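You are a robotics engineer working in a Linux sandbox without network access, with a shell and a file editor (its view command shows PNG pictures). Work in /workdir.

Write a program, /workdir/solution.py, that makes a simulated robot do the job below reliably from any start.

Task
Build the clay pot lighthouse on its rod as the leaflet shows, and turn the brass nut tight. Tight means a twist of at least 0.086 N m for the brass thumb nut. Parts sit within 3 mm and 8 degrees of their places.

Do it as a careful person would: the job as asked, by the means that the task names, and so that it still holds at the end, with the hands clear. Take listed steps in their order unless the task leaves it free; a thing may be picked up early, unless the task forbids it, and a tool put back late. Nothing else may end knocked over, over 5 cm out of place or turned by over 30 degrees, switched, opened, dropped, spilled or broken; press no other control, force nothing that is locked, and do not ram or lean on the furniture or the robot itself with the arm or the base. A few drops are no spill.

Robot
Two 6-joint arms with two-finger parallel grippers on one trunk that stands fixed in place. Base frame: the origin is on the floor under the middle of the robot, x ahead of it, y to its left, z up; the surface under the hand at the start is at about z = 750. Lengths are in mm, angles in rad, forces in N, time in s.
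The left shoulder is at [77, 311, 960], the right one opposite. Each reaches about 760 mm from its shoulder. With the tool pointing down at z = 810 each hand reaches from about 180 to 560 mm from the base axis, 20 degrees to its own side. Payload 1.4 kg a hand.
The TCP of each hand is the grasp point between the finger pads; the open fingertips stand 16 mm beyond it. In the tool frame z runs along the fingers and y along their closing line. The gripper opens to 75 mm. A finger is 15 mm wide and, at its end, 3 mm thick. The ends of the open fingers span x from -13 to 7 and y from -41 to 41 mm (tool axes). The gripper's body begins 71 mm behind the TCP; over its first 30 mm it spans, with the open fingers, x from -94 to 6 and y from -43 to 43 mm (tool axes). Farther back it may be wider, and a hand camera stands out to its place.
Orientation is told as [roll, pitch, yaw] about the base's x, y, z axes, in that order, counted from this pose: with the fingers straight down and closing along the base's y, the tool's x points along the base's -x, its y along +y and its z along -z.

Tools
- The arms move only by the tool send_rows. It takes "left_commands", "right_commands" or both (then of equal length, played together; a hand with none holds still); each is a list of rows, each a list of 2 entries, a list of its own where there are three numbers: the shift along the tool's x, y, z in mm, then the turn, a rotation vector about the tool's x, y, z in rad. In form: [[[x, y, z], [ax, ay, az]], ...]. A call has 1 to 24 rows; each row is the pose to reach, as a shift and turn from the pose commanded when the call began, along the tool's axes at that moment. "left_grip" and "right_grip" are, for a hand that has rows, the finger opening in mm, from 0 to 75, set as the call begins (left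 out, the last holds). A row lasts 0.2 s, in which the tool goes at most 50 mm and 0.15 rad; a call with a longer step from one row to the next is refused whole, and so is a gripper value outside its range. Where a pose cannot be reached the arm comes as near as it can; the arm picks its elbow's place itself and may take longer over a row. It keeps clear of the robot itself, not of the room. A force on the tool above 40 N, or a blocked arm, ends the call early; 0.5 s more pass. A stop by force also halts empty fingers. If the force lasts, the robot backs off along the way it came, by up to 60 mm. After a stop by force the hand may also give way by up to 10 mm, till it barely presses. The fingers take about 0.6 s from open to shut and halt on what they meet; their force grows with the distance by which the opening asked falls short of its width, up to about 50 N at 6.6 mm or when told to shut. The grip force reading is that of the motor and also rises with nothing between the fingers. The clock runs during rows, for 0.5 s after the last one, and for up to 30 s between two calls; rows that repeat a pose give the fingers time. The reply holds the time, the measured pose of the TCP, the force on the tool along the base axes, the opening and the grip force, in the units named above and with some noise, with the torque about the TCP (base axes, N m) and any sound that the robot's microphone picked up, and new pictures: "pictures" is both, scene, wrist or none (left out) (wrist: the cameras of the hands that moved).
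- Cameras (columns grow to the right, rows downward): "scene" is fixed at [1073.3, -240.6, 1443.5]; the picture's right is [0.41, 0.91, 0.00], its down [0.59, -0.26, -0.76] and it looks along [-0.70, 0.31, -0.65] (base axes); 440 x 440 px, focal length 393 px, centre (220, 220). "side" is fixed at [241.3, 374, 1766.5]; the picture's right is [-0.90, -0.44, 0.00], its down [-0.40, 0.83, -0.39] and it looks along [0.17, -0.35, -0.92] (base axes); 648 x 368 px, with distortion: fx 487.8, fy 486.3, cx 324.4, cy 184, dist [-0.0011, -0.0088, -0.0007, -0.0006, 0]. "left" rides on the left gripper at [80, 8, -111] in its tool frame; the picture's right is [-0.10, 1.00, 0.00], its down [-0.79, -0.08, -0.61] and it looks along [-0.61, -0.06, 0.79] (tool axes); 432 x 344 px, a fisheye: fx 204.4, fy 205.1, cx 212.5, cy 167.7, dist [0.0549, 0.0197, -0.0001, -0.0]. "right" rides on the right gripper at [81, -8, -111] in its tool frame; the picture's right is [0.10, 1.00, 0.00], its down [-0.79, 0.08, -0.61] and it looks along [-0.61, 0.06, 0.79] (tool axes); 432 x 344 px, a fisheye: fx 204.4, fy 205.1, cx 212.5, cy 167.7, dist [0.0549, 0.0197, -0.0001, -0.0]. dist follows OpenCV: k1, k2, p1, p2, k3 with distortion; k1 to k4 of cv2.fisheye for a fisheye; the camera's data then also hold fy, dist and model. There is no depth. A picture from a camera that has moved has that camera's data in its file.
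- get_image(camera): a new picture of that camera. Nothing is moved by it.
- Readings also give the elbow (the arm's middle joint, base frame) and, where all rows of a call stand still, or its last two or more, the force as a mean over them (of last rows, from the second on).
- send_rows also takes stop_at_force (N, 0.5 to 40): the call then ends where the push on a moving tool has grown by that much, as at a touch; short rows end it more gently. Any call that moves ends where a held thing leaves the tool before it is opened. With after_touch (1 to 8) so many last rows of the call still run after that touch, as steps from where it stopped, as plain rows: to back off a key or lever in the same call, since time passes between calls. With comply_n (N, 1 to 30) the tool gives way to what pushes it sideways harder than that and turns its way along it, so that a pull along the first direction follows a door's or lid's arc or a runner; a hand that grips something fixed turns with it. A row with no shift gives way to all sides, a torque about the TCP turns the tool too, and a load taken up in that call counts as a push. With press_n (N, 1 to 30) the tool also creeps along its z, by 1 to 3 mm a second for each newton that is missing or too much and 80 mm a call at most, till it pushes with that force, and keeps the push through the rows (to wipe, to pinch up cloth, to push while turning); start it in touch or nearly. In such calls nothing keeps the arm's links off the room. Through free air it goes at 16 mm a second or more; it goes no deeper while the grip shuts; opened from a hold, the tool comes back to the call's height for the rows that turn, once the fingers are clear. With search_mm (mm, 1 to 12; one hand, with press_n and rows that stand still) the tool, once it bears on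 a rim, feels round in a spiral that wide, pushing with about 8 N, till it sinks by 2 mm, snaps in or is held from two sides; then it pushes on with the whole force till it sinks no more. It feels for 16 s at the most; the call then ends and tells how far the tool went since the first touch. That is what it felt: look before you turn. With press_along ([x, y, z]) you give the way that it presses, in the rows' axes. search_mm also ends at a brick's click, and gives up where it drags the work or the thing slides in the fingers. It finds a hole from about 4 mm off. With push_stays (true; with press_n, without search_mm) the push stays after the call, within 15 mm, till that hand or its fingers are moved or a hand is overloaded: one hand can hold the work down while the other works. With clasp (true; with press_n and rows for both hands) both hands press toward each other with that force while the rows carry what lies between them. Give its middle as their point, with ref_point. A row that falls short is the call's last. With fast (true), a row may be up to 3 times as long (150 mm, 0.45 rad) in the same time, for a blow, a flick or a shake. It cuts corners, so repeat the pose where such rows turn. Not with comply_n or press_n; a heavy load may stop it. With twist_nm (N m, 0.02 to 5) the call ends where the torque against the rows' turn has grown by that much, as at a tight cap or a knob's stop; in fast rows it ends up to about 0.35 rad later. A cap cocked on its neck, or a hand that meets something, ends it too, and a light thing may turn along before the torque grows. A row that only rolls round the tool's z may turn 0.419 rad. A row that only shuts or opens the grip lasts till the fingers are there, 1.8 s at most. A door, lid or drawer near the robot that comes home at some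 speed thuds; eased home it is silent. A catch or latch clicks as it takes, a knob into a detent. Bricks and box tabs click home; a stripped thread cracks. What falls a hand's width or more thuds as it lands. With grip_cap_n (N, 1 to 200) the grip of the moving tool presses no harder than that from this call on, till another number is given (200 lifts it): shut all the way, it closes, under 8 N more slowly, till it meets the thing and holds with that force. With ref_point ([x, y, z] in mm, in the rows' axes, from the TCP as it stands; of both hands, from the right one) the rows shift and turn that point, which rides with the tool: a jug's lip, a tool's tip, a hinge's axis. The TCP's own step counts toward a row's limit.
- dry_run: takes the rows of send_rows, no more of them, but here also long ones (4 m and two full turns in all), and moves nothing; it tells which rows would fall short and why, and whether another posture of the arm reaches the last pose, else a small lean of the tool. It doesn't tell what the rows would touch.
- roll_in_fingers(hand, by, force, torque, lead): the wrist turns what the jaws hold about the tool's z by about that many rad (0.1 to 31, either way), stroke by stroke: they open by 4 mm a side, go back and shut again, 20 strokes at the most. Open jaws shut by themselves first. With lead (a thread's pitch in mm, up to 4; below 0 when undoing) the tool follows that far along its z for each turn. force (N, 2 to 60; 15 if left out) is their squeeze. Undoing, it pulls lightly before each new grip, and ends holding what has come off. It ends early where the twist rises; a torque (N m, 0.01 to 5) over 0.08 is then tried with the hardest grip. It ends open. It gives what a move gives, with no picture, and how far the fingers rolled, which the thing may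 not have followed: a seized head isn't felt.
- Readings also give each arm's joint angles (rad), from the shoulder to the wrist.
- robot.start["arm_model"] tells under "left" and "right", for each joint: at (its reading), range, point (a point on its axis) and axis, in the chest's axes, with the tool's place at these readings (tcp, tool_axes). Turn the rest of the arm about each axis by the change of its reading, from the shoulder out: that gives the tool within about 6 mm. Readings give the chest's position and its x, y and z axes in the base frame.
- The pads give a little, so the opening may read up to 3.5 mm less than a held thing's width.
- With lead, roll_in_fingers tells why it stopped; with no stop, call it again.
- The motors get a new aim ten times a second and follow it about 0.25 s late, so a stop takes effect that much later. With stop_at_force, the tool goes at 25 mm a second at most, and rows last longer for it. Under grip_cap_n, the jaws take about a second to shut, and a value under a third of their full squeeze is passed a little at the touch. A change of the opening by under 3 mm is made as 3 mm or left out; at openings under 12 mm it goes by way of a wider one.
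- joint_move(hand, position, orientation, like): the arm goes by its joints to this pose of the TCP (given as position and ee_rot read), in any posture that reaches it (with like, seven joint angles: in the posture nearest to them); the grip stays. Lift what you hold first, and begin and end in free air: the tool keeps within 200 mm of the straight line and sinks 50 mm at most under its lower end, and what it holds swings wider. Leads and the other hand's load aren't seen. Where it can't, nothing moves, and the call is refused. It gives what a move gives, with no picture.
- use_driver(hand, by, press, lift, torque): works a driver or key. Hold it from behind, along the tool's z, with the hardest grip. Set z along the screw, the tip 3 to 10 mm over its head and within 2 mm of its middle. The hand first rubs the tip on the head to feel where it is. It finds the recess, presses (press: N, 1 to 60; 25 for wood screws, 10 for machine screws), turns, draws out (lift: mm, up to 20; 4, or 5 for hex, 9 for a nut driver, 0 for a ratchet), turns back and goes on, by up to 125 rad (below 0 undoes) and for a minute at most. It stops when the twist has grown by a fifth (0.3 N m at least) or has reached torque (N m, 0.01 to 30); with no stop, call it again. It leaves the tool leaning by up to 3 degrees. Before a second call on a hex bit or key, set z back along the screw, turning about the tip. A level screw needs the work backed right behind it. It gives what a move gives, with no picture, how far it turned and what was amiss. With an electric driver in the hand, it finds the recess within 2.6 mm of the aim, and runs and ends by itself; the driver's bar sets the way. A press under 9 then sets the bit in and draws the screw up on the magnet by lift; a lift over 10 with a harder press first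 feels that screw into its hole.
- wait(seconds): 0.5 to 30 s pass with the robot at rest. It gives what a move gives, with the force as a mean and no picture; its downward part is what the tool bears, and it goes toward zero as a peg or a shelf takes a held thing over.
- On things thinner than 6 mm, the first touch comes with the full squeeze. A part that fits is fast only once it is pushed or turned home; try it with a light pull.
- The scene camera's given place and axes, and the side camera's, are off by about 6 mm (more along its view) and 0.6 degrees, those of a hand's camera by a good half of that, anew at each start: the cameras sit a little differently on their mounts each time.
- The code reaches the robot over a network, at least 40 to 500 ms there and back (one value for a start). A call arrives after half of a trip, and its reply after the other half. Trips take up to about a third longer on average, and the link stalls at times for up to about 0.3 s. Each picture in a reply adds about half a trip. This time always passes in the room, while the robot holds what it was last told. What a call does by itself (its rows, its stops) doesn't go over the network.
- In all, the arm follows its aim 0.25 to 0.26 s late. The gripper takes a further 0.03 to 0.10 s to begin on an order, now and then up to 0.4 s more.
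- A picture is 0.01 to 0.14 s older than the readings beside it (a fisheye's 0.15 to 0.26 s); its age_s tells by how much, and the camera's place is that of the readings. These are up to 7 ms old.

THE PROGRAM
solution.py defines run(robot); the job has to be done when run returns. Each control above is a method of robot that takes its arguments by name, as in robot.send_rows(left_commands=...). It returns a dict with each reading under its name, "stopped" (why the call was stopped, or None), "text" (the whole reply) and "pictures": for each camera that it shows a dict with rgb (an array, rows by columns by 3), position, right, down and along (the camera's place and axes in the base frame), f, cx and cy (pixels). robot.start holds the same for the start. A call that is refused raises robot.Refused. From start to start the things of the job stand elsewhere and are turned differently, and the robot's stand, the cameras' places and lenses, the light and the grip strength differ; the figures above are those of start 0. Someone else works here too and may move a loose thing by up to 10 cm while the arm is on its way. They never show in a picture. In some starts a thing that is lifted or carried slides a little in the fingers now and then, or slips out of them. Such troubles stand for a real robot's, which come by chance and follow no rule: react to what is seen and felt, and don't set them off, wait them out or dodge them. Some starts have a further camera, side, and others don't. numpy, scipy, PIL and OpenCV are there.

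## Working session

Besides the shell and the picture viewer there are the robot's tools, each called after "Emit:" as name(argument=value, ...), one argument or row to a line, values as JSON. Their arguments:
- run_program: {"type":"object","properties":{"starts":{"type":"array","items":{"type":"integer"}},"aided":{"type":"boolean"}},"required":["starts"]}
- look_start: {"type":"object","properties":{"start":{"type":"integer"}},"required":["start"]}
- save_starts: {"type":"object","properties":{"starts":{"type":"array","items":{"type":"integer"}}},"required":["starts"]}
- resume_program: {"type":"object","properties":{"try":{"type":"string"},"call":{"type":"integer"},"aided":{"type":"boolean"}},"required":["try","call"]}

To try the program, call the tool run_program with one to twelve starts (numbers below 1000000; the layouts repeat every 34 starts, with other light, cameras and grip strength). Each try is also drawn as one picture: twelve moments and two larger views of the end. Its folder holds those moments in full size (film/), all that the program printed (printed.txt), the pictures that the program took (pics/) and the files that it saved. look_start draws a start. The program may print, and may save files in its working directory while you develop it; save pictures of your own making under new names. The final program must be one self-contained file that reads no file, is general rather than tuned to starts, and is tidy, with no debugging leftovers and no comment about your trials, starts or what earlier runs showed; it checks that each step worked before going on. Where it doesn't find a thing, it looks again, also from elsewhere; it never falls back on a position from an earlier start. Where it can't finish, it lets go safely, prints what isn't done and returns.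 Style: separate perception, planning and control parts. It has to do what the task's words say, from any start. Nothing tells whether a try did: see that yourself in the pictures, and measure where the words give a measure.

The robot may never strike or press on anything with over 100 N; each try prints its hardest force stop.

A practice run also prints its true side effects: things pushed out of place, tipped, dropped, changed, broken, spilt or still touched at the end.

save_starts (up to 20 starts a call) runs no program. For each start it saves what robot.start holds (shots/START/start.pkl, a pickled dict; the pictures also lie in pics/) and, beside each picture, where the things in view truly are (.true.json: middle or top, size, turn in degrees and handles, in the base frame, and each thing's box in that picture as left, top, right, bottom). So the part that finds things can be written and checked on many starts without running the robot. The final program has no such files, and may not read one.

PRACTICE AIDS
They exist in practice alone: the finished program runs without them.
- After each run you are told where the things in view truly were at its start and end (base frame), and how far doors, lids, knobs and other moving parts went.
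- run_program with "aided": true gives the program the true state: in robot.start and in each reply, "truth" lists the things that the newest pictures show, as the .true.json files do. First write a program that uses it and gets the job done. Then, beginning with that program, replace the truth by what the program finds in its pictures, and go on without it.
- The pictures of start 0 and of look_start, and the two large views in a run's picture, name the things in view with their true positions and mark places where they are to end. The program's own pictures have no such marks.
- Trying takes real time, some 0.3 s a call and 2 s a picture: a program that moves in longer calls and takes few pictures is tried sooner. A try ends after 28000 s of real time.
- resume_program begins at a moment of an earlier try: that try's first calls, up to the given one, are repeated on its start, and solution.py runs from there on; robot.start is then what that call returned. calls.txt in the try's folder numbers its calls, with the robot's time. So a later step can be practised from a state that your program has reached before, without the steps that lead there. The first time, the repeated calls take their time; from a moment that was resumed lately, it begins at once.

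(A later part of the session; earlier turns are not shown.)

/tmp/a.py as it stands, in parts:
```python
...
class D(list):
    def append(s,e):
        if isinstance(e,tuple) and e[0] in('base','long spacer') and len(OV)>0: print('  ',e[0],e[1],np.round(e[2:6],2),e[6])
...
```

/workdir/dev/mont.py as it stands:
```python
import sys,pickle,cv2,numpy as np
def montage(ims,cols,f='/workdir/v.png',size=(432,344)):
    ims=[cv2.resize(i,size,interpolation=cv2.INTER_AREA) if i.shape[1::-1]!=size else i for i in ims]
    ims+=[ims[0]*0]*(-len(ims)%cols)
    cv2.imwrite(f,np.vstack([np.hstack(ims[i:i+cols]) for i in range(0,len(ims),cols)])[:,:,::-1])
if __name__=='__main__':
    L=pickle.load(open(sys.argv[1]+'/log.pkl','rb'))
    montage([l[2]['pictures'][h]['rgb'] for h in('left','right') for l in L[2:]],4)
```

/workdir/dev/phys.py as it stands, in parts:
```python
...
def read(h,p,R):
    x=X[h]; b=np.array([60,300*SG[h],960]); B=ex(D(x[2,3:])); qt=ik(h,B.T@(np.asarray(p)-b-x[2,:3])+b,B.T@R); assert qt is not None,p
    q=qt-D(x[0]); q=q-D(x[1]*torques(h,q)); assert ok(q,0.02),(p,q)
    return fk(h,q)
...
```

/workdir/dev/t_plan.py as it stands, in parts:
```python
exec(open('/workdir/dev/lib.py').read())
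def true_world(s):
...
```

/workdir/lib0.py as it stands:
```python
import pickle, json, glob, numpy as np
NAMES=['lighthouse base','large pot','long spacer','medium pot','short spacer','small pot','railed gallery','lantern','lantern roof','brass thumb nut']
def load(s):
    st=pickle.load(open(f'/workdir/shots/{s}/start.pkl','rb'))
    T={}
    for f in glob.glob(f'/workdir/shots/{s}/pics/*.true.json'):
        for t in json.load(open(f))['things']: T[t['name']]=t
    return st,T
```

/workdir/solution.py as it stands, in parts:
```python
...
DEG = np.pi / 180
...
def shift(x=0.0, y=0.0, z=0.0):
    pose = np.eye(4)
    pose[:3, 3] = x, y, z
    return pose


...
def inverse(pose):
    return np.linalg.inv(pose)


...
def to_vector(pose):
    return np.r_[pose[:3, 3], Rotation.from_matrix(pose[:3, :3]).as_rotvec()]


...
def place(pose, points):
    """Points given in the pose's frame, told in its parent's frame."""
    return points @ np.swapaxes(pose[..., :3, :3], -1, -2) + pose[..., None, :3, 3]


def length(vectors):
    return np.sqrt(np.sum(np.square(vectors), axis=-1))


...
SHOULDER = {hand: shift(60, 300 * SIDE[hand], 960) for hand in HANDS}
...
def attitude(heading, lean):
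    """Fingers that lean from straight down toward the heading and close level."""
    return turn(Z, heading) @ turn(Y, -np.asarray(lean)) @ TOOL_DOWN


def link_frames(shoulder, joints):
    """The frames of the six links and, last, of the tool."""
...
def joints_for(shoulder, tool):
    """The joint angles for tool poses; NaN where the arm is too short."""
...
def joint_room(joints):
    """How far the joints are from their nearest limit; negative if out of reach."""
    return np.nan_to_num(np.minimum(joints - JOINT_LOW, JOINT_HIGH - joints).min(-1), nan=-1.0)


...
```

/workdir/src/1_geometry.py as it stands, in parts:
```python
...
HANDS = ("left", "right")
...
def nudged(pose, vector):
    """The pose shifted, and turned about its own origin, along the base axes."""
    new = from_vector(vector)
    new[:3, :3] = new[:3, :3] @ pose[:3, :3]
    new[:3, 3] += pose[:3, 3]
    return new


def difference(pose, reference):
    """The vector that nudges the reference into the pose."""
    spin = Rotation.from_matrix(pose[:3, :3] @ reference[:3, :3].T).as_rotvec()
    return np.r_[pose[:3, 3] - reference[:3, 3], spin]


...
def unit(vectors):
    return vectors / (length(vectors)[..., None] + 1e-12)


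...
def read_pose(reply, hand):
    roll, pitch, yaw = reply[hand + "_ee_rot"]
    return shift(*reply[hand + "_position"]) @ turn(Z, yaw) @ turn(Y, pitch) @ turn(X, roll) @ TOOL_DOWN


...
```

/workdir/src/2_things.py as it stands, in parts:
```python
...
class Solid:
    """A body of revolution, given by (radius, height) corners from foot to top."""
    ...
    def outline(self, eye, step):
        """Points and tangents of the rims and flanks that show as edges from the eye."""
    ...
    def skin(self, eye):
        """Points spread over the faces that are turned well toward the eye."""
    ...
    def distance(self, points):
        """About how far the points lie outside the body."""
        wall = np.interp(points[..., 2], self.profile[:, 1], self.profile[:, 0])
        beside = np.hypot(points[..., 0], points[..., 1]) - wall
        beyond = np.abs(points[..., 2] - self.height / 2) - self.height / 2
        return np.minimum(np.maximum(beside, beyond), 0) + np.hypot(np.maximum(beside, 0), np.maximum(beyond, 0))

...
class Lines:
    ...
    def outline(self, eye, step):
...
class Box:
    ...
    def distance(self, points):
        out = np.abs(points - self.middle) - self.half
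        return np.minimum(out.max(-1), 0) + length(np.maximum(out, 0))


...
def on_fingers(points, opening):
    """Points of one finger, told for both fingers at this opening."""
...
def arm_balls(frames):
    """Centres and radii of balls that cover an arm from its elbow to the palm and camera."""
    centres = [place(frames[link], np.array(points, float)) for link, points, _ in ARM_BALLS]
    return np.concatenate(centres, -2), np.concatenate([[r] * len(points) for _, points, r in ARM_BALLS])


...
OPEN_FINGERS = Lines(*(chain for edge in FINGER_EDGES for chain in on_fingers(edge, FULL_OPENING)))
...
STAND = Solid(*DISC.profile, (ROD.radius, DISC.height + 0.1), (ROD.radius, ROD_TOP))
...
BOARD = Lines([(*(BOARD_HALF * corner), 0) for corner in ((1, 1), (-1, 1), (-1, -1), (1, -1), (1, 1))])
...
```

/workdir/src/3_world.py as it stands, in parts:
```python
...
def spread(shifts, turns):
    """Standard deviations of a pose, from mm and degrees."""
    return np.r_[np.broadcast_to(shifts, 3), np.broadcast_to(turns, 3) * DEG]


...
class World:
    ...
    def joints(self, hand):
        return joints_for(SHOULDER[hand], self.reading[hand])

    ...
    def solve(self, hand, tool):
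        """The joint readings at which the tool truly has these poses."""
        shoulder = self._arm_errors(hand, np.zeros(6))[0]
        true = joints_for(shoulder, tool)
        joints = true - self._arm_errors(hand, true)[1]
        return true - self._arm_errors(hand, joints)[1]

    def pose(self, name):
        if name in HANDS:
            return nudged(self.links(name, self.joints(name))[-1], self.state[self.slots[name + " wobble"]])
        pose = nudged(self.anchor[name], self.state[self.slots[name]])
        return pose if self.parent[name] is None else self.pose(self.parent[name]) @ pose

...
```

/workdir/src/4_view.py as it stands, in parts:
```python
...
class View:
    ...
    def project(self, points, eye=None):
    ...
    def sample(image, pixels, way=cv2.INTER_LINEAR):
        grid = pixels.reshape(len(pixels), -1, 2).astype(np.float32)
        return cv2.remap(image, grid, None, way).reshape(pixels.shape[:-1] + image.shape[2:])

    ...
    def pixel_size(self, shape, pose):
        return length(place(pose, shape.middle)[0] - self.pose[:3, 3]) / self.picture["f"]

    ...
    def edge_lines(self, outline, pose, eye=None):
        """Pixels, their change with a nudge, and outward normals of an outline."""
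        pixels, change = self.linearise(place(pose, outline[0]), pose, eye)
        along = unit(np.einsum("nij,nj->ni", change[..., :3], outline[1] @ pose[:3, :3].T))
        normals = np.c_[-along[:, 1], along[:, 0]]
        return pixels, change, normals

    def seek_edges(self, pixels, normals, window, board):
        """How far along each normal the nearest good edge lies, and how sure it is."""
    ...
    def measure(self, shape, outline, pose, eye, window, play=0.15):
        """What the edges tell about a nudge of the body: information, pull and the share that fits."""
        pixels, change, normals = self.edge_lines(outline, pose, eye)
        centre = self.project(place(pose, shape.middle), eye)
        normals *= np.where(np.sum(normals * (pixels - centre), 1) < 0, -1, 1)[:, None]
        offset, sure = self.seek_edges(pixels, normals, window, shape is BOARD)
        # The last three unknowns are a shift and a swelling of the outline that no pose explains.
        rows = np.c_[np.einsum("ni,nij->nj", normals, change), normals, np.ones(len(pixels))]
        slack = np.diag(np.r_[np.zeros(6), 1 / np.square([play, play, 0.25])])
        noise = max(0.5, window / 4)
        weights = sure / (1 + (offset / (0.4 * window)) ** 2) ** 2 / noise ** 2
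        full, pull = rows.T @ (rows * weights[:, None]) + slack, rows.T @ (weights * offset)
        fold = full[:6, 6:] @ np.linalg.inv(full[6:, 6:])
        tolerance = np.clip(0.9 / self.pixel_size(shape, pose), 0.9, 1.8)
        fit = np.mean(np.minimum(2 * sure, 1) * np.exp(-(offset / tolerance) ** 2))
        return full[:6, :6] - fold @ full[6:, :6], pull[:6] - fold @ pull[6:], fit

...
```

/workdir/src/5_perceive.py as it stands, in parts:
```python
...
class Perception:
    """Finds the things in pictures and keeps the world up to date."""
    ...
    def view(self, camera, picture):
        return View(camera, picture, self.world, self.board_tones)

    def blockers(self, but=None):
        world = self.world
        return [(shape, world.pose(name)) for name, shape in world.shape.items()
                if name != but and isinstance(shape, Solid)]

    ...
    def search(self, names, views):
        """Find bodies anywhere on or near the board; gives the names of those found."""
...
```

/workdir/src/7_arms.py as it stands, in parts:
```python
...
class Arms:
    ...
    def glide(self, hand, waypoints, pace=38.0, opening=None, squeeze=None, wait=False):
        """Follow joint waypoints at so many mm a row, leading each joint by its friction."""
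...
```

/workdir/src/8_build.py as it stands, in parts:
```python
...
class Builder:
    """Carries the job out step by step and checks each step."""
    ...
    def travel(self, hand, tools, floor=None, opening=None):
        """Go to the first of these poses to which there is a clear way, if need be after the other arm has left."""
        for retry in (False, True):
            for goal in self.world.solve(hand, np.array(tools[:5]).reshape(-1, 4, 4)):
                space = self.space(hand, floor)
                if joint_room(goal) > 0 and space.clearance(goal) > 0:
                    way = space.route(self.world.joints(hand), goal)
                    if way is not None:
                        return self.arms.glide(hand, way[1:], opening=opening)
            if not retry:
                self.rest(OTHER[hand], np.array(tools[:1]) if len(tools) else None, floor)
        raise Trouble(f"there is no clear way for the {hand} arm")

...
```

Emit:
resume_program(
  try="runs/024_start10",
  call=35,
)

```text
start 10: the program ran to its end; ended at 145 s after 49 calls; force stops 0; side effects: tower pot big is still touched; picture: runs/029_start10/film.png
truly, at the start (base frame, mm): lighthouse base middle [493.0, -25.0, 866.0], turned -172.0 degrees; large pot middle [517.0, 330.0, 789.0], turned 49.0 degrees; long spacer middle [453.0, -160.0, 779.0], turned 93.0 degrees; medium pot middle [528.0, -318.0, 784.0], turned 60.0 degrees; short spacer middle [392.0, -86.0, 775.0], turned 116.0 degrees; small pot middle [350.0, 302.0, 779.0], turned -148.0 degrees; railed gallery middle [437.0, -327.0, 767.0], turned 16.0 degrees; lantern middle [438.0, 307.0, 772.0], turned 4.0 degrees; lantern roof middle [304.0, 69.0, 768.0], turned -68.0 degrees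; brass thumb nut middle [371.0, -304.0, 768.0], turned -25.0 degrees; statice sprig middle [591.0, 449.0, 793.0], turned 180.0 degrees; bunny tail middle [604.0, 473.0, 799.0], turned 180.0 degrees; green project board middle [451.0, 24.0, 754.0], turned -87.0 degrees; cotton boll middle [598.0, 487.0, 791.0], turned 180.0 degrees; straw flower middle [620.0, 454.0, 799.0], turned 180.0 degrees; dried flower pot middle [612.0, 462.0, 770.0], turned 180.0 degrees
truly, at the end (base frame, mm): lighthouse base middle [493.0, -25.0, 866.0], turned -172.0 degrees; large pot middle [504.0, 269.0, 789.0], turned 64.0 degrees; long spacer middle [453.0, -160.0, 779.0], turned 93.0 degrees; medium pot middle [528.0, -318.0, 784.0], turned 60.0 degrees; short spacer middle [392.0, -86.0, 775.0], turned 116.0 degrees; small pot middle [350.0, 302.0, 779.0], turned -148.0 degrees; railed gallery middle [437.0, -327.0, 767.0], turned 16.0 degrees; lantern middle [438.0, 307.0, 772.0], turned 4.0 degrees; lantern roof middle [304.0, 69.0, 768.0], turned -68.0 degrees; brass thumb nut middle [371.0, -304.0, 768.0], turned -25.0 degrees; flat-back gem middle [589.0, 433.0, 752.0], turned 180.0 degrees; statice sprig middle [591.0, 449.0, 793.0], turned 180.0 degrees; seed head middle [606.0, 446.0, 794.0], turned 180.0 degrees; small cotton boll middle [587.0, 459.0, 788.0], turned 180.0 degrees; straw flower middle [620.0, 454.0, 799.0], turned 180.0 degrees; dried flower pot middle [612.0, 462.0, 770.0], turned 180.0 degrees
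200 51.9/16 51.3/57 50.7/53 50.7/53 50.4/53 50.4/52
200 51.9/16 51.3/58 51.3/58 51.3/58 51.3/58 51.0/57
200 52.5/9 51.9/57 51.9/56 51.9/57 51.9/57 51.9/56
200 52.5/10 51.9/57 51.9/58 51.9/58 51.9/58 51.9/57
200 51.6/16 51.0/56 51.0/56 51.0/55 51.0/56 51.0/56
200 52.2/16 51.9/56 51.9/56 51.9/55 49.5/59 49.2/58
200 51.6/15 51.0/56 51.0/57 0.0/19! 0.0/28 0.0/29
```

```bash
cd /workdir && python3 - <<'E'
import pickle,re,collections
for s in (1,3,10,25):
    L=pickle.load(open(f'/workdir/runs/024_start{s}/log.pkl','rb'))
    for k,(n,kw,r) in enumerate(L[1:],1):
        for l in r.get('text','').split('\n'):
            if n!='get_image' and not re.match(r'(time|left_|right_|chest|left joints|right joints)',l) and 'reach' not in l: print(s,k,l[:120])
E
(cat src/*.py; cat <<'E'

def run(robot):
    import pickle
    b=Builder(robot); w=b.world; rng=np.random.default_rng(0); out=[]
    def go(h,T): b.arms.glide(h,w.solve(h,np.array([T])))
    def dry(h,Ts):
        rows=[to_vector(inverse(b.arms.aim[h])@T).reshape(2,3).tolist() for T in Ts]
        try: return robot.dry_run(**{h+'_commands':rows})['text']
        except robot.Refused as e: return 'refused '+str(e)
    go('right',shift(250,-560,1060)@attitude(-40*DEG,30*DEG)); go('left',shift(400,150,1000)@attitude(-30*DEG,40*DEG))
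    while len(out)<260:
        T=shift(rng.uniform(170,330),rng.uniform(-330,520),rng.uniform(770,1000))@attitude(rng.uniform(-140,120)*DEG,rng.uniform(5,62)*DEG)
        A=shift(110,0,60)@T
        J=joints_for(SHOULDER['left'],np.array([A,T]))
        if joint_room(J).min()<0.05: continue
        F=link_frames(SHOULDER['left'],J[1]); c,r=arm_balls(F); fb=np.vstack(on_fingers(FINGER_BALLS,75))
        g=min((PLATFORM.distance(c[4:])-r[4:]).min(),(PLATFORM.distance(place(F[-1],fb[:,:3]))-fb[:,3]).min())
        if 0<g<60: out.append(('body',J[1],None,g,dry('left',[A,T])))
    for R in (shift(450,-20,960)@attitude(40*DEG,55*DEG),shift(400,100,830)@attitude(70*DEG,45*DEG)):
        go('left',shift(360,420,1060)@attitude(0,30*DEG)); go('right',shift(z=1060-R[2,3])@R); go('right',R) if R[2,3]>900 else go('right',shift(z=200)@R)
        JR=w.joints('right'); n=len(out)
        fb=np.vstack(on_fingers(FINGER_BALLS,75))
        def balls(h,J):
            F=link_frames(SHOULDER[h],J); c,r=arm_balls(F); return np.vstack([c,place(F[-1],fb[:,:3])]),np.r_[r,fb[:,3]]
        c2,r2=balls('right',JR)
        while len(out)<n+110:
            T=shift(rng.uniform(250,600),rng.uniform(-50,400),rng.uniform(830,1120))@attitude(rng.uniform(-110,50)*DEG,rng.uniform(15,62)*DEG)
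            A=shift(0,130,0)@T
            J=joints_for(SHOULDER['left'],np.array([A,T]))
            if joint_room(J).min()<0.05: continue
            c1,r1=balls('left',J[1]); g=(length(c1[:,None]-c2)-r1[:,None]-r2).min()
            if 10<g<100: out.append(('arm',J[1],JR,g,dry('left',[A,T])))
    pickle.dump(out,open('dry.pkl','wb'))
E
) > solution.py
```

```text
3 204 heard: thud
3 204 stopped in row 6 (left hand): the held thing left the tool; the commanded pose is now the measured one
10 38 stopped in row 1 (left hand): the held thing left the tool; the commanded pose is now the measured one
10 112 heard: thud
10 112 stopped in row 6 (right hand): the held thing left the tool; the commanded pose is now the measured one
10 191 stopped in row 1 (right hand): the held thing left the tool; the commanded pose is now the measured one
25 185 stopped in row 1 (left hand): the held thing left the tool; the commanded pose is now the measured one
```

Emit:
resume_program(
  try="runs/024_start10",
  call=0,
)

```text
refused: call: 1 to 527 in that try
```

Emit:
resume_program(
  try="runs/024_start10",
  call=2,
)

```text
start 10: the program ran to its end; ended at 69 s after 488 calls; force stops 0; side effects: none; picture: runs/030_start10/film.png
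truly, at the start (base frame, mm): lighthouse base middle [493.0, -25.0, 866.0], turned -172.0 degrees; large pot middle [517.0, 330.0, 789.0], turned 49.0 degrees; long spacer middle [453.0, -160.0, 779.0], turned 93.0 degrees; medium pot middle [528.0, -318.0, 784.0], turned 60.0 degrees; short spacer middle [392.0, -86.0, 775.0], turned 116.0 degrees; small pot middle [350.0, 302.0, 779.0], turned -148.0 degrees; railed gallery middle [437.0, -327.0, 767.0], turned 16.0 degrees; lantern middle [438.0, 307.0, 772.0], turned 4.0 degrees; lantern roof middle [304.0, 69.0, 768.0], turned -68.0 degrees; brass thumb nut middle [371.0, -304.0, 768.0], turned -25.0 degrees; statice sprig middle [591.0, 449.0, 793.0], turned 180.0 degrees; bunny tail middle [604.0, 473.0, 799.0], turned 180.0 degrees; green project board middle [451.0, 24.0, 754.0], turned -87.0 degrees; cotton boll middle [598.0, 487.0, 791.0], turned 180.0 degrees; straw flower middle [620.0, 454.0, 799.0], turned 180.0 degrees; dried flower pot middle [612.0, 462.0, 770.0], turned 180.0 degrees
truly, at the end (base frame, mm): lighthouse base middle [493.0, -25.0, 866.0], turned -172.0 degrees; large pot middle [517.0, 330.0, 789.0], turned 49.0 degrees; long spacer middle [453.0, -160.0, 779.0], turned 93.0 degrees; medium pot middle [528.0, -318.0, 784.0], turned 60.0 degrees; short spacer middle [392.0, -86.0, 775.0], turned 116.0 degrees; small pot middle [350.0, 302.0, 779.0], turned -148.0 degrees; railed gallery middle [437.0, -327.0, 767.0], turned 16.0 degrees; lantern middle [438.0, 307.0, 772.0], turned 4.0 degrees; lantern roof middle [304.0, 69.0, 768.0], turned -68.0 degrees; brass thumb nut middle [371.0, -304.0, 768.0], turned -25.0 degrees; green project board middle [451.0, 24.0, 754.0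], turned -87.0 degrees; statice sprig middle [591.0, 449.0, 793.0], turned 180.0 degrees; straw flower middle [620.0, 454.0, 799.0], turned 180.0 degrees; cotton boll middle [598.0, 487.0, 791.0], turned 180.0 degrees; grey marker cap middle [643.0, 514.0, 845.0], turned -116.0 degrees; lemon yellow marker cap middle [630.0, 543.0, 838.0], turned -175.0 degrees
```

```bash
cd /workdir && cat > /tmp/a.py <<'E'
exec(open('/workdir/dev/lib.py').read())
import re,collections
D=pickle.load(open('/workdir/runs/030_start10/dry.pkl','rb'))
print(collections.Counter(re.sub(r'[-\d.]+','#',d[4])[:150] for d in D).most_common(8))
fb=np.vstack(on_fingers(FINGER_BALLS,75))
for kind,key in(('body','body'),('arm','other arm')):
    R=[(d[3],key in d[4],d) for d in D if d[0]==kind and not re.search(r'row 1\b',d[4])]
    for lo in range(0,100,10):
        s=[r[1] for r in R if lo<=r[0]<lo+10]
        if s: print(kind,lo,sum(s),len(s))
    for g,bad,d in sorted(R,key=lambda r:-r[0]*r[1])[:14]:
        F=link_frames(SHOULDER['left'],d[1]); c,r=arm_balls(F); c=np.vstack([c,place(F[-1],fb[:,:3])]); r=np.r_[r,fb[:,3]]
        if kind=='body':
            gg=PLATFORM.distance(c)-r; gg[:4]=999; print(round(g),gg.argmin(),F[-1][:3,3].round(),F[-1][:3,2],c[gg.argmin()].round(),re.findall(r'short by [\d.]+',d[4]))
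        else:
            F=link_frames(SHOULDER['right'],d[2]); c2,r2=arm_balls(F); c2=np.vstack([c2,place(F[-1],fb[:,:3])]); r2=np.r_[r2,fb[:,3]]
            gg=length(c[:,None]-c2)-r[:,None]-r2; print(round(g),np.array(np.unravel_index(gg.argmin(),gg.shape)),re.findall(r'short by [\d.]+',d[4]))
E
python3 /tmp/a.py
```

```text
[('every row is in reach', 446), ("left hand would fall short: row # (row #: the arm would meet the robot's body; short by # mm and # rad; no clear posture reaches the last pose from he", 15), ('left hand would fall short: row # (row #: the arm would meet the other arm; short by # mm and # rad; no clear posture reaches the last pose from here;', 12), ('left hand would fall short: row # (row #: the arm would meet the other arm; short by # mm and # rad; another posture of the arm reaches the last pose)', 4), ("left hand would fall short: row #, # (row #: the arm would meet the robot's body; short by # mm and # rad; no clear posture reaches the last pose from", 2), ("left hand would fall short: row # (row #: the arm would meet the robot's body; short by # mm and # rad; another posture of the arm reaches the last po", 1)]
body 0 4 31
body 10 3 47
body 20 2 58
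body 30 2 48
body 40 2 42
body 50 2 34
59 41 [181. 253. 932.] [ 0.01 -0.48 -0.88] [142. 249. 919.] ['short by 4.0']
54 28 [171. 283. 926.] [ 0.6   0.36 -0.72] [157. 320. 914.] ['short by 21.0']
47 43 [214. 270. 895.] [ 0.61 -0.29 -0.74] [195. 235. 894.] ['short by 41.0']
43 28 [203. 419. 894.] [ 0.54  0.29 -0.79] [189. 456. 882.] ['short by 53.0']
37 26 [226. 281. 901.] [ 0.77 -0.12 -0.63] [ 82. 291. 911.] ['short by 65.0']
34 28 [176. 351. 908.] [ 0.1   0.4  -0.91] [139. 362. 894.] ['short by 6.0']
28 28 [170. 259. 902.] [ 0.07  0.09 -0.99] [139. 282. 888.] ['short by 13.0']
24 28 [194. 279. 898.] [-0.04  0.09 -1.  ] [159. 262. 884.] ['short by 13.0']
20 32 [192. 357. 846.] [ 0.14  0.01 -0.99] [185. 398. 861.] ['short by 27.0']
18 26 [230. 421. 847.] [ 0.51  0.32 -0.79] [120. 337. 892.] ['short by 4.0']
16 26 [179. 350. 906.] [ 0.66  0.58 -0.47] [ 79. 246. 890.] ['short by 56.0']
6 28 [186. 394. 869.] [ 0.22  0.1  -0.97] [169. 429. 855.] ['short by 40.0']
5 38 [195. 336. 820.] [ 0.4   0.05 -0.91] [173. 384. 867.] ['short by 63.0']
3 26 [212. 403. 832.] [ 0.5   0.35 -0.79] [107. 314. 877.] ['short by 27.0']
arm 10 9 27
arm 20 6 33
arm 30 1 23
arm 40 0 19
arm 50 0 31
arm 60 0 19
arm 70 0 21
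arm 80 0 25
arm 90 0 19
33 [10 27] ['short by 107.0']
28 [14 39] ['short by 22.0']
26 [14  8] ['short by 5.0']
25 [ 5 16] ['short by 30.0']
22 [ 5 16] ['short by 44.0']
21 [10 22] ['short by 26.0']
20 [ 9 35] ['short by 61.0']
19 [ 5 16] ['short by 40.0']
19 [10 28] ['short by 70.0']
18 [10 40] ['short by 19.0']
17 [10 16] ['short by 12.0']
16 [ 7 15] ['short by 5.0']
15 [ 9 38] ['short by 124.0']
14 [ 9 38] ['short by 78.0']
```

```bash
cd /workdir && cat > /tmp/a.py <<'E'
exec(open('/workdir/dev/lib.py').read())
import re,collections
D=pickle.load(open('/workdir/runs/030_start10/dry.pkl','rb'))
fb=np.vstack(on_fingers(FINGER_BALLS,75))
R=[(d[1],'body' in d[4],re.findall(r'short by ([\d.]+)',d[4])) for d in D if d[0]=='body' and not re.search(r'row 1\b',d[4])]
L=pickle.load(open('/workdir/runs/024_start1/log.pkl','rb'))
R+=[(joints_for(SHOULDER['left'],read_pose(L[k][2],'left')),True,['edge']) for k in(120,124,128,144)]
rows=[]
for J,bad,sh in R:
    F=link_frames(SHOULDER['left'],J); c,r=arm_balls(F); c=np.vstack([c,place(F[-1],fb[:,:3])])[9:]; r=np.r_[r,fb[:,3]][9:]
    gp=PLATFORM.distance(c)-r
    gf=np.min([ARM_FOOT.distance(place(inverse(SHOULDER[h]),c))-r for h in HANDS],0)
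    rows.append((gp.min(),gf.min(),bad,gp.argmin()+9,gf.argmin()+9,sh,F[-1][:3,3].round()))
for r in sorted(rows,key=lambda r:r[1]):
    if r[2] or r[1]<40: print('%.0f %.0f'%r[:2],*r[2:])
E
python3 /tmp/a.py
```

```text
5 -45 True 38 26 ['63.0'] [195. 336. 820.]
37 -37 True 26 26 ['65.0'] [226. 281. 901.]
47 -37 True 43 26 ['41.0'] [214. 270. 895.]
16 -32 True 26 13 ['56.0'] [179. 350. 906.]
3 -25 True 26 27 ['27.0'] [212. 403. 832.]
20 -23 True 32 26 ['27.0'] [192. 357. 846.]
6 -22 True 28 26 ['40.0'] [186. 394. 869.]
3 -17 True 26 11 ['56.0'] [199. 224. 858.]
43 -17 True 28 26 ['53.0'] [203. 419. 894.]
16 -16 False 26 11 [] [185. 188. 906.]
54 -10 True 28 22 ['21.0'] [171. 283. 926.]
18 -1 True 26 27 ['4.0'] [230. 421. 847.]
7 1 False 26 26 [] [226. 333. 783.]
35 2 False 26 11 [] [215. 273. 889.]
55 5 False 26 27 [] [207. 385. 927.]
45 6 False 43 26 [] [228. 160. 891.]
14 7 False 26 26 [] [220. 235. 854.]
12 8 False 41 20 [] [172. 374. 884.]
29 9 False 41 26 [] [183. 313. 902.]
19 11 False 51 26 [] [203. 372. 813.]
34 12 True 28 38 ['6.0'] [176. 351. 908.]
41 12 False 48 26 [] [232. 314. 862.]
2 12 False 51 26 [] [196. 346. 810.]
2 12 False 26 27 [] [266. 301. 878.]
15 12 False 28 27 [] [204. 413. 881.]
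59 15 False 26 27 [] [259. 233. 868.]
24 17 True 28 16 ['13.0'] [194. 279. 898.]
28 18 True 28 38 ['13.0'] [170. 259. 902.]
23 18 False 51 27 [] [222. 175. 817.]
59 18 True 41 51 ['4.0'] [181. 253. 932.]
9 20 False 26 26 [] [186. 460. 786.]
20 21 False 48 26 [] [215. 333. 837.]
3 22 False 45 26 [] [207. 159. 853.]
21 22 False 26 27 [] [273. 405. 870.]
32 25 False 32 27 [] [227. 397. 857.]
9 26 False 26 26 [] [273. 349. 819.]
46 26 False 41 51 [] [188. 353. 919.]
26 27 False 26 10 [] [ 224. -243.  910.]
22 29 False 41 20 [] [202. 332. 891.]
46 30 False 26 20 [] [ 207. -243.  921.]
35 31 False 38 26 [] [219. 427. 815.]
36 34 False 26 27 [] [244. 275. 811.]
45 35 False 26 26 [] [213. 504. 933.]
28 36 False 28 27 [] [191. 244. 897.]
11 37 False 41 14 [] [195. 256. 884.]
14 38 False 38 27 [] [198. 455. 828.]
22 40 False 26 26 [] [243. 280. 821.]
2 50 True 50 14 ['edge'] [ 206. -303.  819.]
4 52 True 50 14 ['edge'] [ 208. -299.  819.]
3 53 True 50 14 ['edge'] [ 207. -302.  814.]
5 53 True 50 14 ['edge'] [ 209. -303.  812.]
```

```bash
cd /workdir && cat >> dev/lib.py <<'E'
def load_log(d):
    L=pickle.load(open(d+'/log.pkl','rb'))
    for _,_,r in L:
        for p in r.get('pictures',{}).values():
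            if p['rgb'].ndim<3: p['rgb']=cv2.imdecode(p['rgb'],cv2.IMREAD_COLOR)
    return L
def snaps(d,keep=lambda call,seen,s:True):
    """yield (call, seen, perception, view) as the run had them"""
    L=load_log(d); per=Perception(L[0][2]); w=per.world; last={}
    for call,seen,s in pickle.load(open(d+'/snaps.pkl','rb')):
        if call: last[call]=(seen,s)
    for call,(seen,s) in sorted(last.items()):
        if not keep(call,seen,s): continue
        w.slots,w.state,w.anchor,w.parent,w.reading,w.opening=[s[k] for k in('slots','state','anchor','parent','reading','opening')]
        w.cov=np.zeros((len(w.state),)*2); per.board_tones=dict(s['tones'])
        w.shape={n:(STAND if n==BASE else BOARD if n=='board' else SHAPES.get(n,OPEN_FINGERS)) for n in s['names']}
        (cam,pic),=L[call][2]['pictures'].items()
        yield call,seen,per,per.view(cam,pic)
E
cat > dev/t_shape.py <<'E'
exec(open('/workdir/dev/lib.py').read())
import collections
data=collections.defaultdict(list); tones=collections.defaultdict(list)
for d in sys.argv[1:]:
    for call,seen,per,v in snaps(d):
        w=per.world
        for n in seen:
            sh=SHAPES[n]; p=w.pose(n); bl=per.blockers(n); px=v.pixel_size(sh,p)
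            sk,share=v.skin(sh,p,bl)
            if len(sk)>=3 and sh.radius/px>5: tones[n].append((px,v.hand is not None,v.sample(v.tones,v.project(sk)[:,None])[:,0],place(inverse(p),sk)[:,2]))
            if v.hand and px<(1.0 if n!=BASE else 1.5):
                data[n].append((v,p,bl,w.parent[n],d))
                if len(data[n])>40: data[n].pop(np.random.randint(40))
pickle.dump(dict(tones),open('/tmp/tones.pkl','wb'))
for n,items in data.items():
    prof=(STAND if n==BASE else SHAPES[n]).profile.copy(); prof0=prof.copy(); m=len(prof); P=[it[1].copy() for it in items]
    for it in range(5):
        sh=Solid(*prof); H=np.eye(2*m)/1.5**2; H[1,1]=1e6; g=-H@(prof-prof0).ravel(); back=[]; res=[]
        for k,(v,p0,bl,par,d) in enumerate(items):
            p=P[k]; o=v.outline(sh,p,bl)
            if len(o[0])<15: back.append(None); continue
            pix,ch,nr=v.edge_lines(o,p); c=v.project(place(p,sh.middle)); nr*=np.where(np.sum(nr*(pix-c),1)<0,-1,1)[:,None]
            off,sure=v.seek_edges(pix,nr,3 if it<2 else 2,False)
            rz=np.c_[np.hypot(o[0][:,0],o[0][:,1]),o[0][:,2]]; W=np.zeros((len(rz),m)); best=np.full(len(rz),9e9)
            for i in range(m-1):
                e=prof[i+1]-prof[i]; s=np.clip((rz-prof[i])@e/(e@e),0,1); dd=length(prof[i]+s[:,None]*e-rz); b=dd<best-1e-6
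                W[b]=0; W[b,i]=1-s[b]; W[b,i+1]=s[b]; best[b]=dd[b]
            Jn=np.einsum('ni,nij->nj',nr,ch); rad=unit(o[0]*(1,1,0))@p[:3,:3].T
            A=(W[:,:,None]*np.c_[np.sum(Jn[:,:3]*rad,1),Jn[:,:3]@p[:3,2]][:,None]).reshape(len(rz),-1)
            wt=sure/(1+(off/1.0)**2)**2/0.5**2/4
            sd=spread((1.5,1.5,0.3 if par is None else 1.5),0.5 if par is None else 2)
            B=np.c_[Jn,nr]; pri=np.diag(1/np.r_[sd,.5,.5]**2); Hb=B.T@(B*wt[:,None])+pri; gb=B.T@(wt*off)-pri@np.r_[difference(p,p0),0,0]
            C=A.T@(B*wt[:,None]); Hi=np.linalg.inv(Hb)
            H+=A.T@(A*wt[:,None])-C@Hi@C.T; g+=A.T@(wt*off)-C@Hi@gb; back.append((Hi,gb,C)); res.append(np.mean(np.minimum(2*sure,1)*np.exp(-(off/.9)**2)))
        dx=np.linalg.solve(H,g); prof+=dx.reshape(m,2); prof[:,1]=np.maximum.accumulate(prof[:,1]+np.arange(m)*1e-3)
        for k,b in enumerate(back):
            if b: P[k]=nudged(P[k],(b[0]@(b[1]-b[2].T@dx))[:6])
        if it==0: r0=np.mean(res)
    print(n,len(items),'fit %.2f -> %.2f'%(r0,np.mean(res)),prof.round(1).tolist())
E
python3 dev/t_shape.py runs/024_start*; grep -n 'Solid((' src/2_things.py | cut -c1-140
```

```text
large pot 30 fit 0.61 -> 0.76 [[35.5, 0.0], [34.5, 16.3], [30.7, 16.3], [20.2, 59.5]]
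base 40 fit 0.63 -> 0.72 [[59.6, 0.0], [60.2, 14.4], [2.6, 15.2], [2.5, 212.7]]
long spacer 26 fit 0.74 -> 0.83 [[9.4, -0.0], [9.4, 40.4]]
small pot 21 fit 0.50 -> 0.64 [[23.7, 0.0], [23.1, 10.7], [20.3, 10.7], [13.5, 39.8]]
medium pot 27 fit 0.54 -> 0.65 [[29.0, 0.0], [28.6, 13.0], [25.3, 13.1], [16.4, 49.3]]
lantern roof 22 fit 0.65 -> 0.73 [[20.6, -0.0], [20.9, 7.4], [4.5, 17.5]]
lantern 21 fit 0.72 -> 0.78 [[12.6, 0.0], [12.5, 25.7]]
short spacer 29 fit 0.74 -> 0.82 [[9.2, 0.0], [9.3, 31.1]]
railed gallery 15 fit 0.69 -> 0.79 [[25.9, 0.0], [25.7, 14.4]]
brass thumb nut 40 fit 0.53 -> 0.71 [[11.5, 0.0], [11.8, 9.4], [7.1, 14.3], [0.7, 16.9]]
167:    Part("large pot", ("white", "black"), Solid((34.6, 0), (34.6, 16.8), (30.6, 17.2), (19.7, 60.2)),
169:    Part("long spacer", ("tan",), Solid((9.3, 0), (9.3, 41)),
171:    Part("medium pot", ("red",), Solid((28.6, 0), (28.6, 12), (25.3, 12.5), (16, 49.3)),
173:    Part("short spacer", ("brown",), Solid((9.2, 0), (9.2, 31.5)),
175:    Part("small pot", ("white",), Solid((23.1, 0), (23.1, 10.2), (21, 10.6), (13.4, 39.8)),
177:    Part("railed gallery", ("black",), Solid((25.5, 0), (25.5, 15)),
179:    Part("lantern", ("yellow",), Solid((12.5, 0), (12.5, 25.8)),
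181:    Part("lantern roof", ("red",), Solid((20.7, 0), (20.7, 6.8), (3.6, 16.8)),
183:    Part("brass thumb nut", ("brass",), Solid((11.3, 0), (11.3, 10.1), (7.7, 14.4), (2, 17.3)),
188:DISC = Solid((59.5, 0), (59.5, 15))
189:ROD = Solid((2.7, 0), (2.7, ROD_TOP))/tmp/sol_4777.py:214: RuntimeWarning: divide by zero encountered in scalar divide
  grazing = (r0 + (r1 - r0) / (z1 - z0) * (eye[2] - z0)) / (np.hypot(eye[0], eye[1]) + 1e-9)
```

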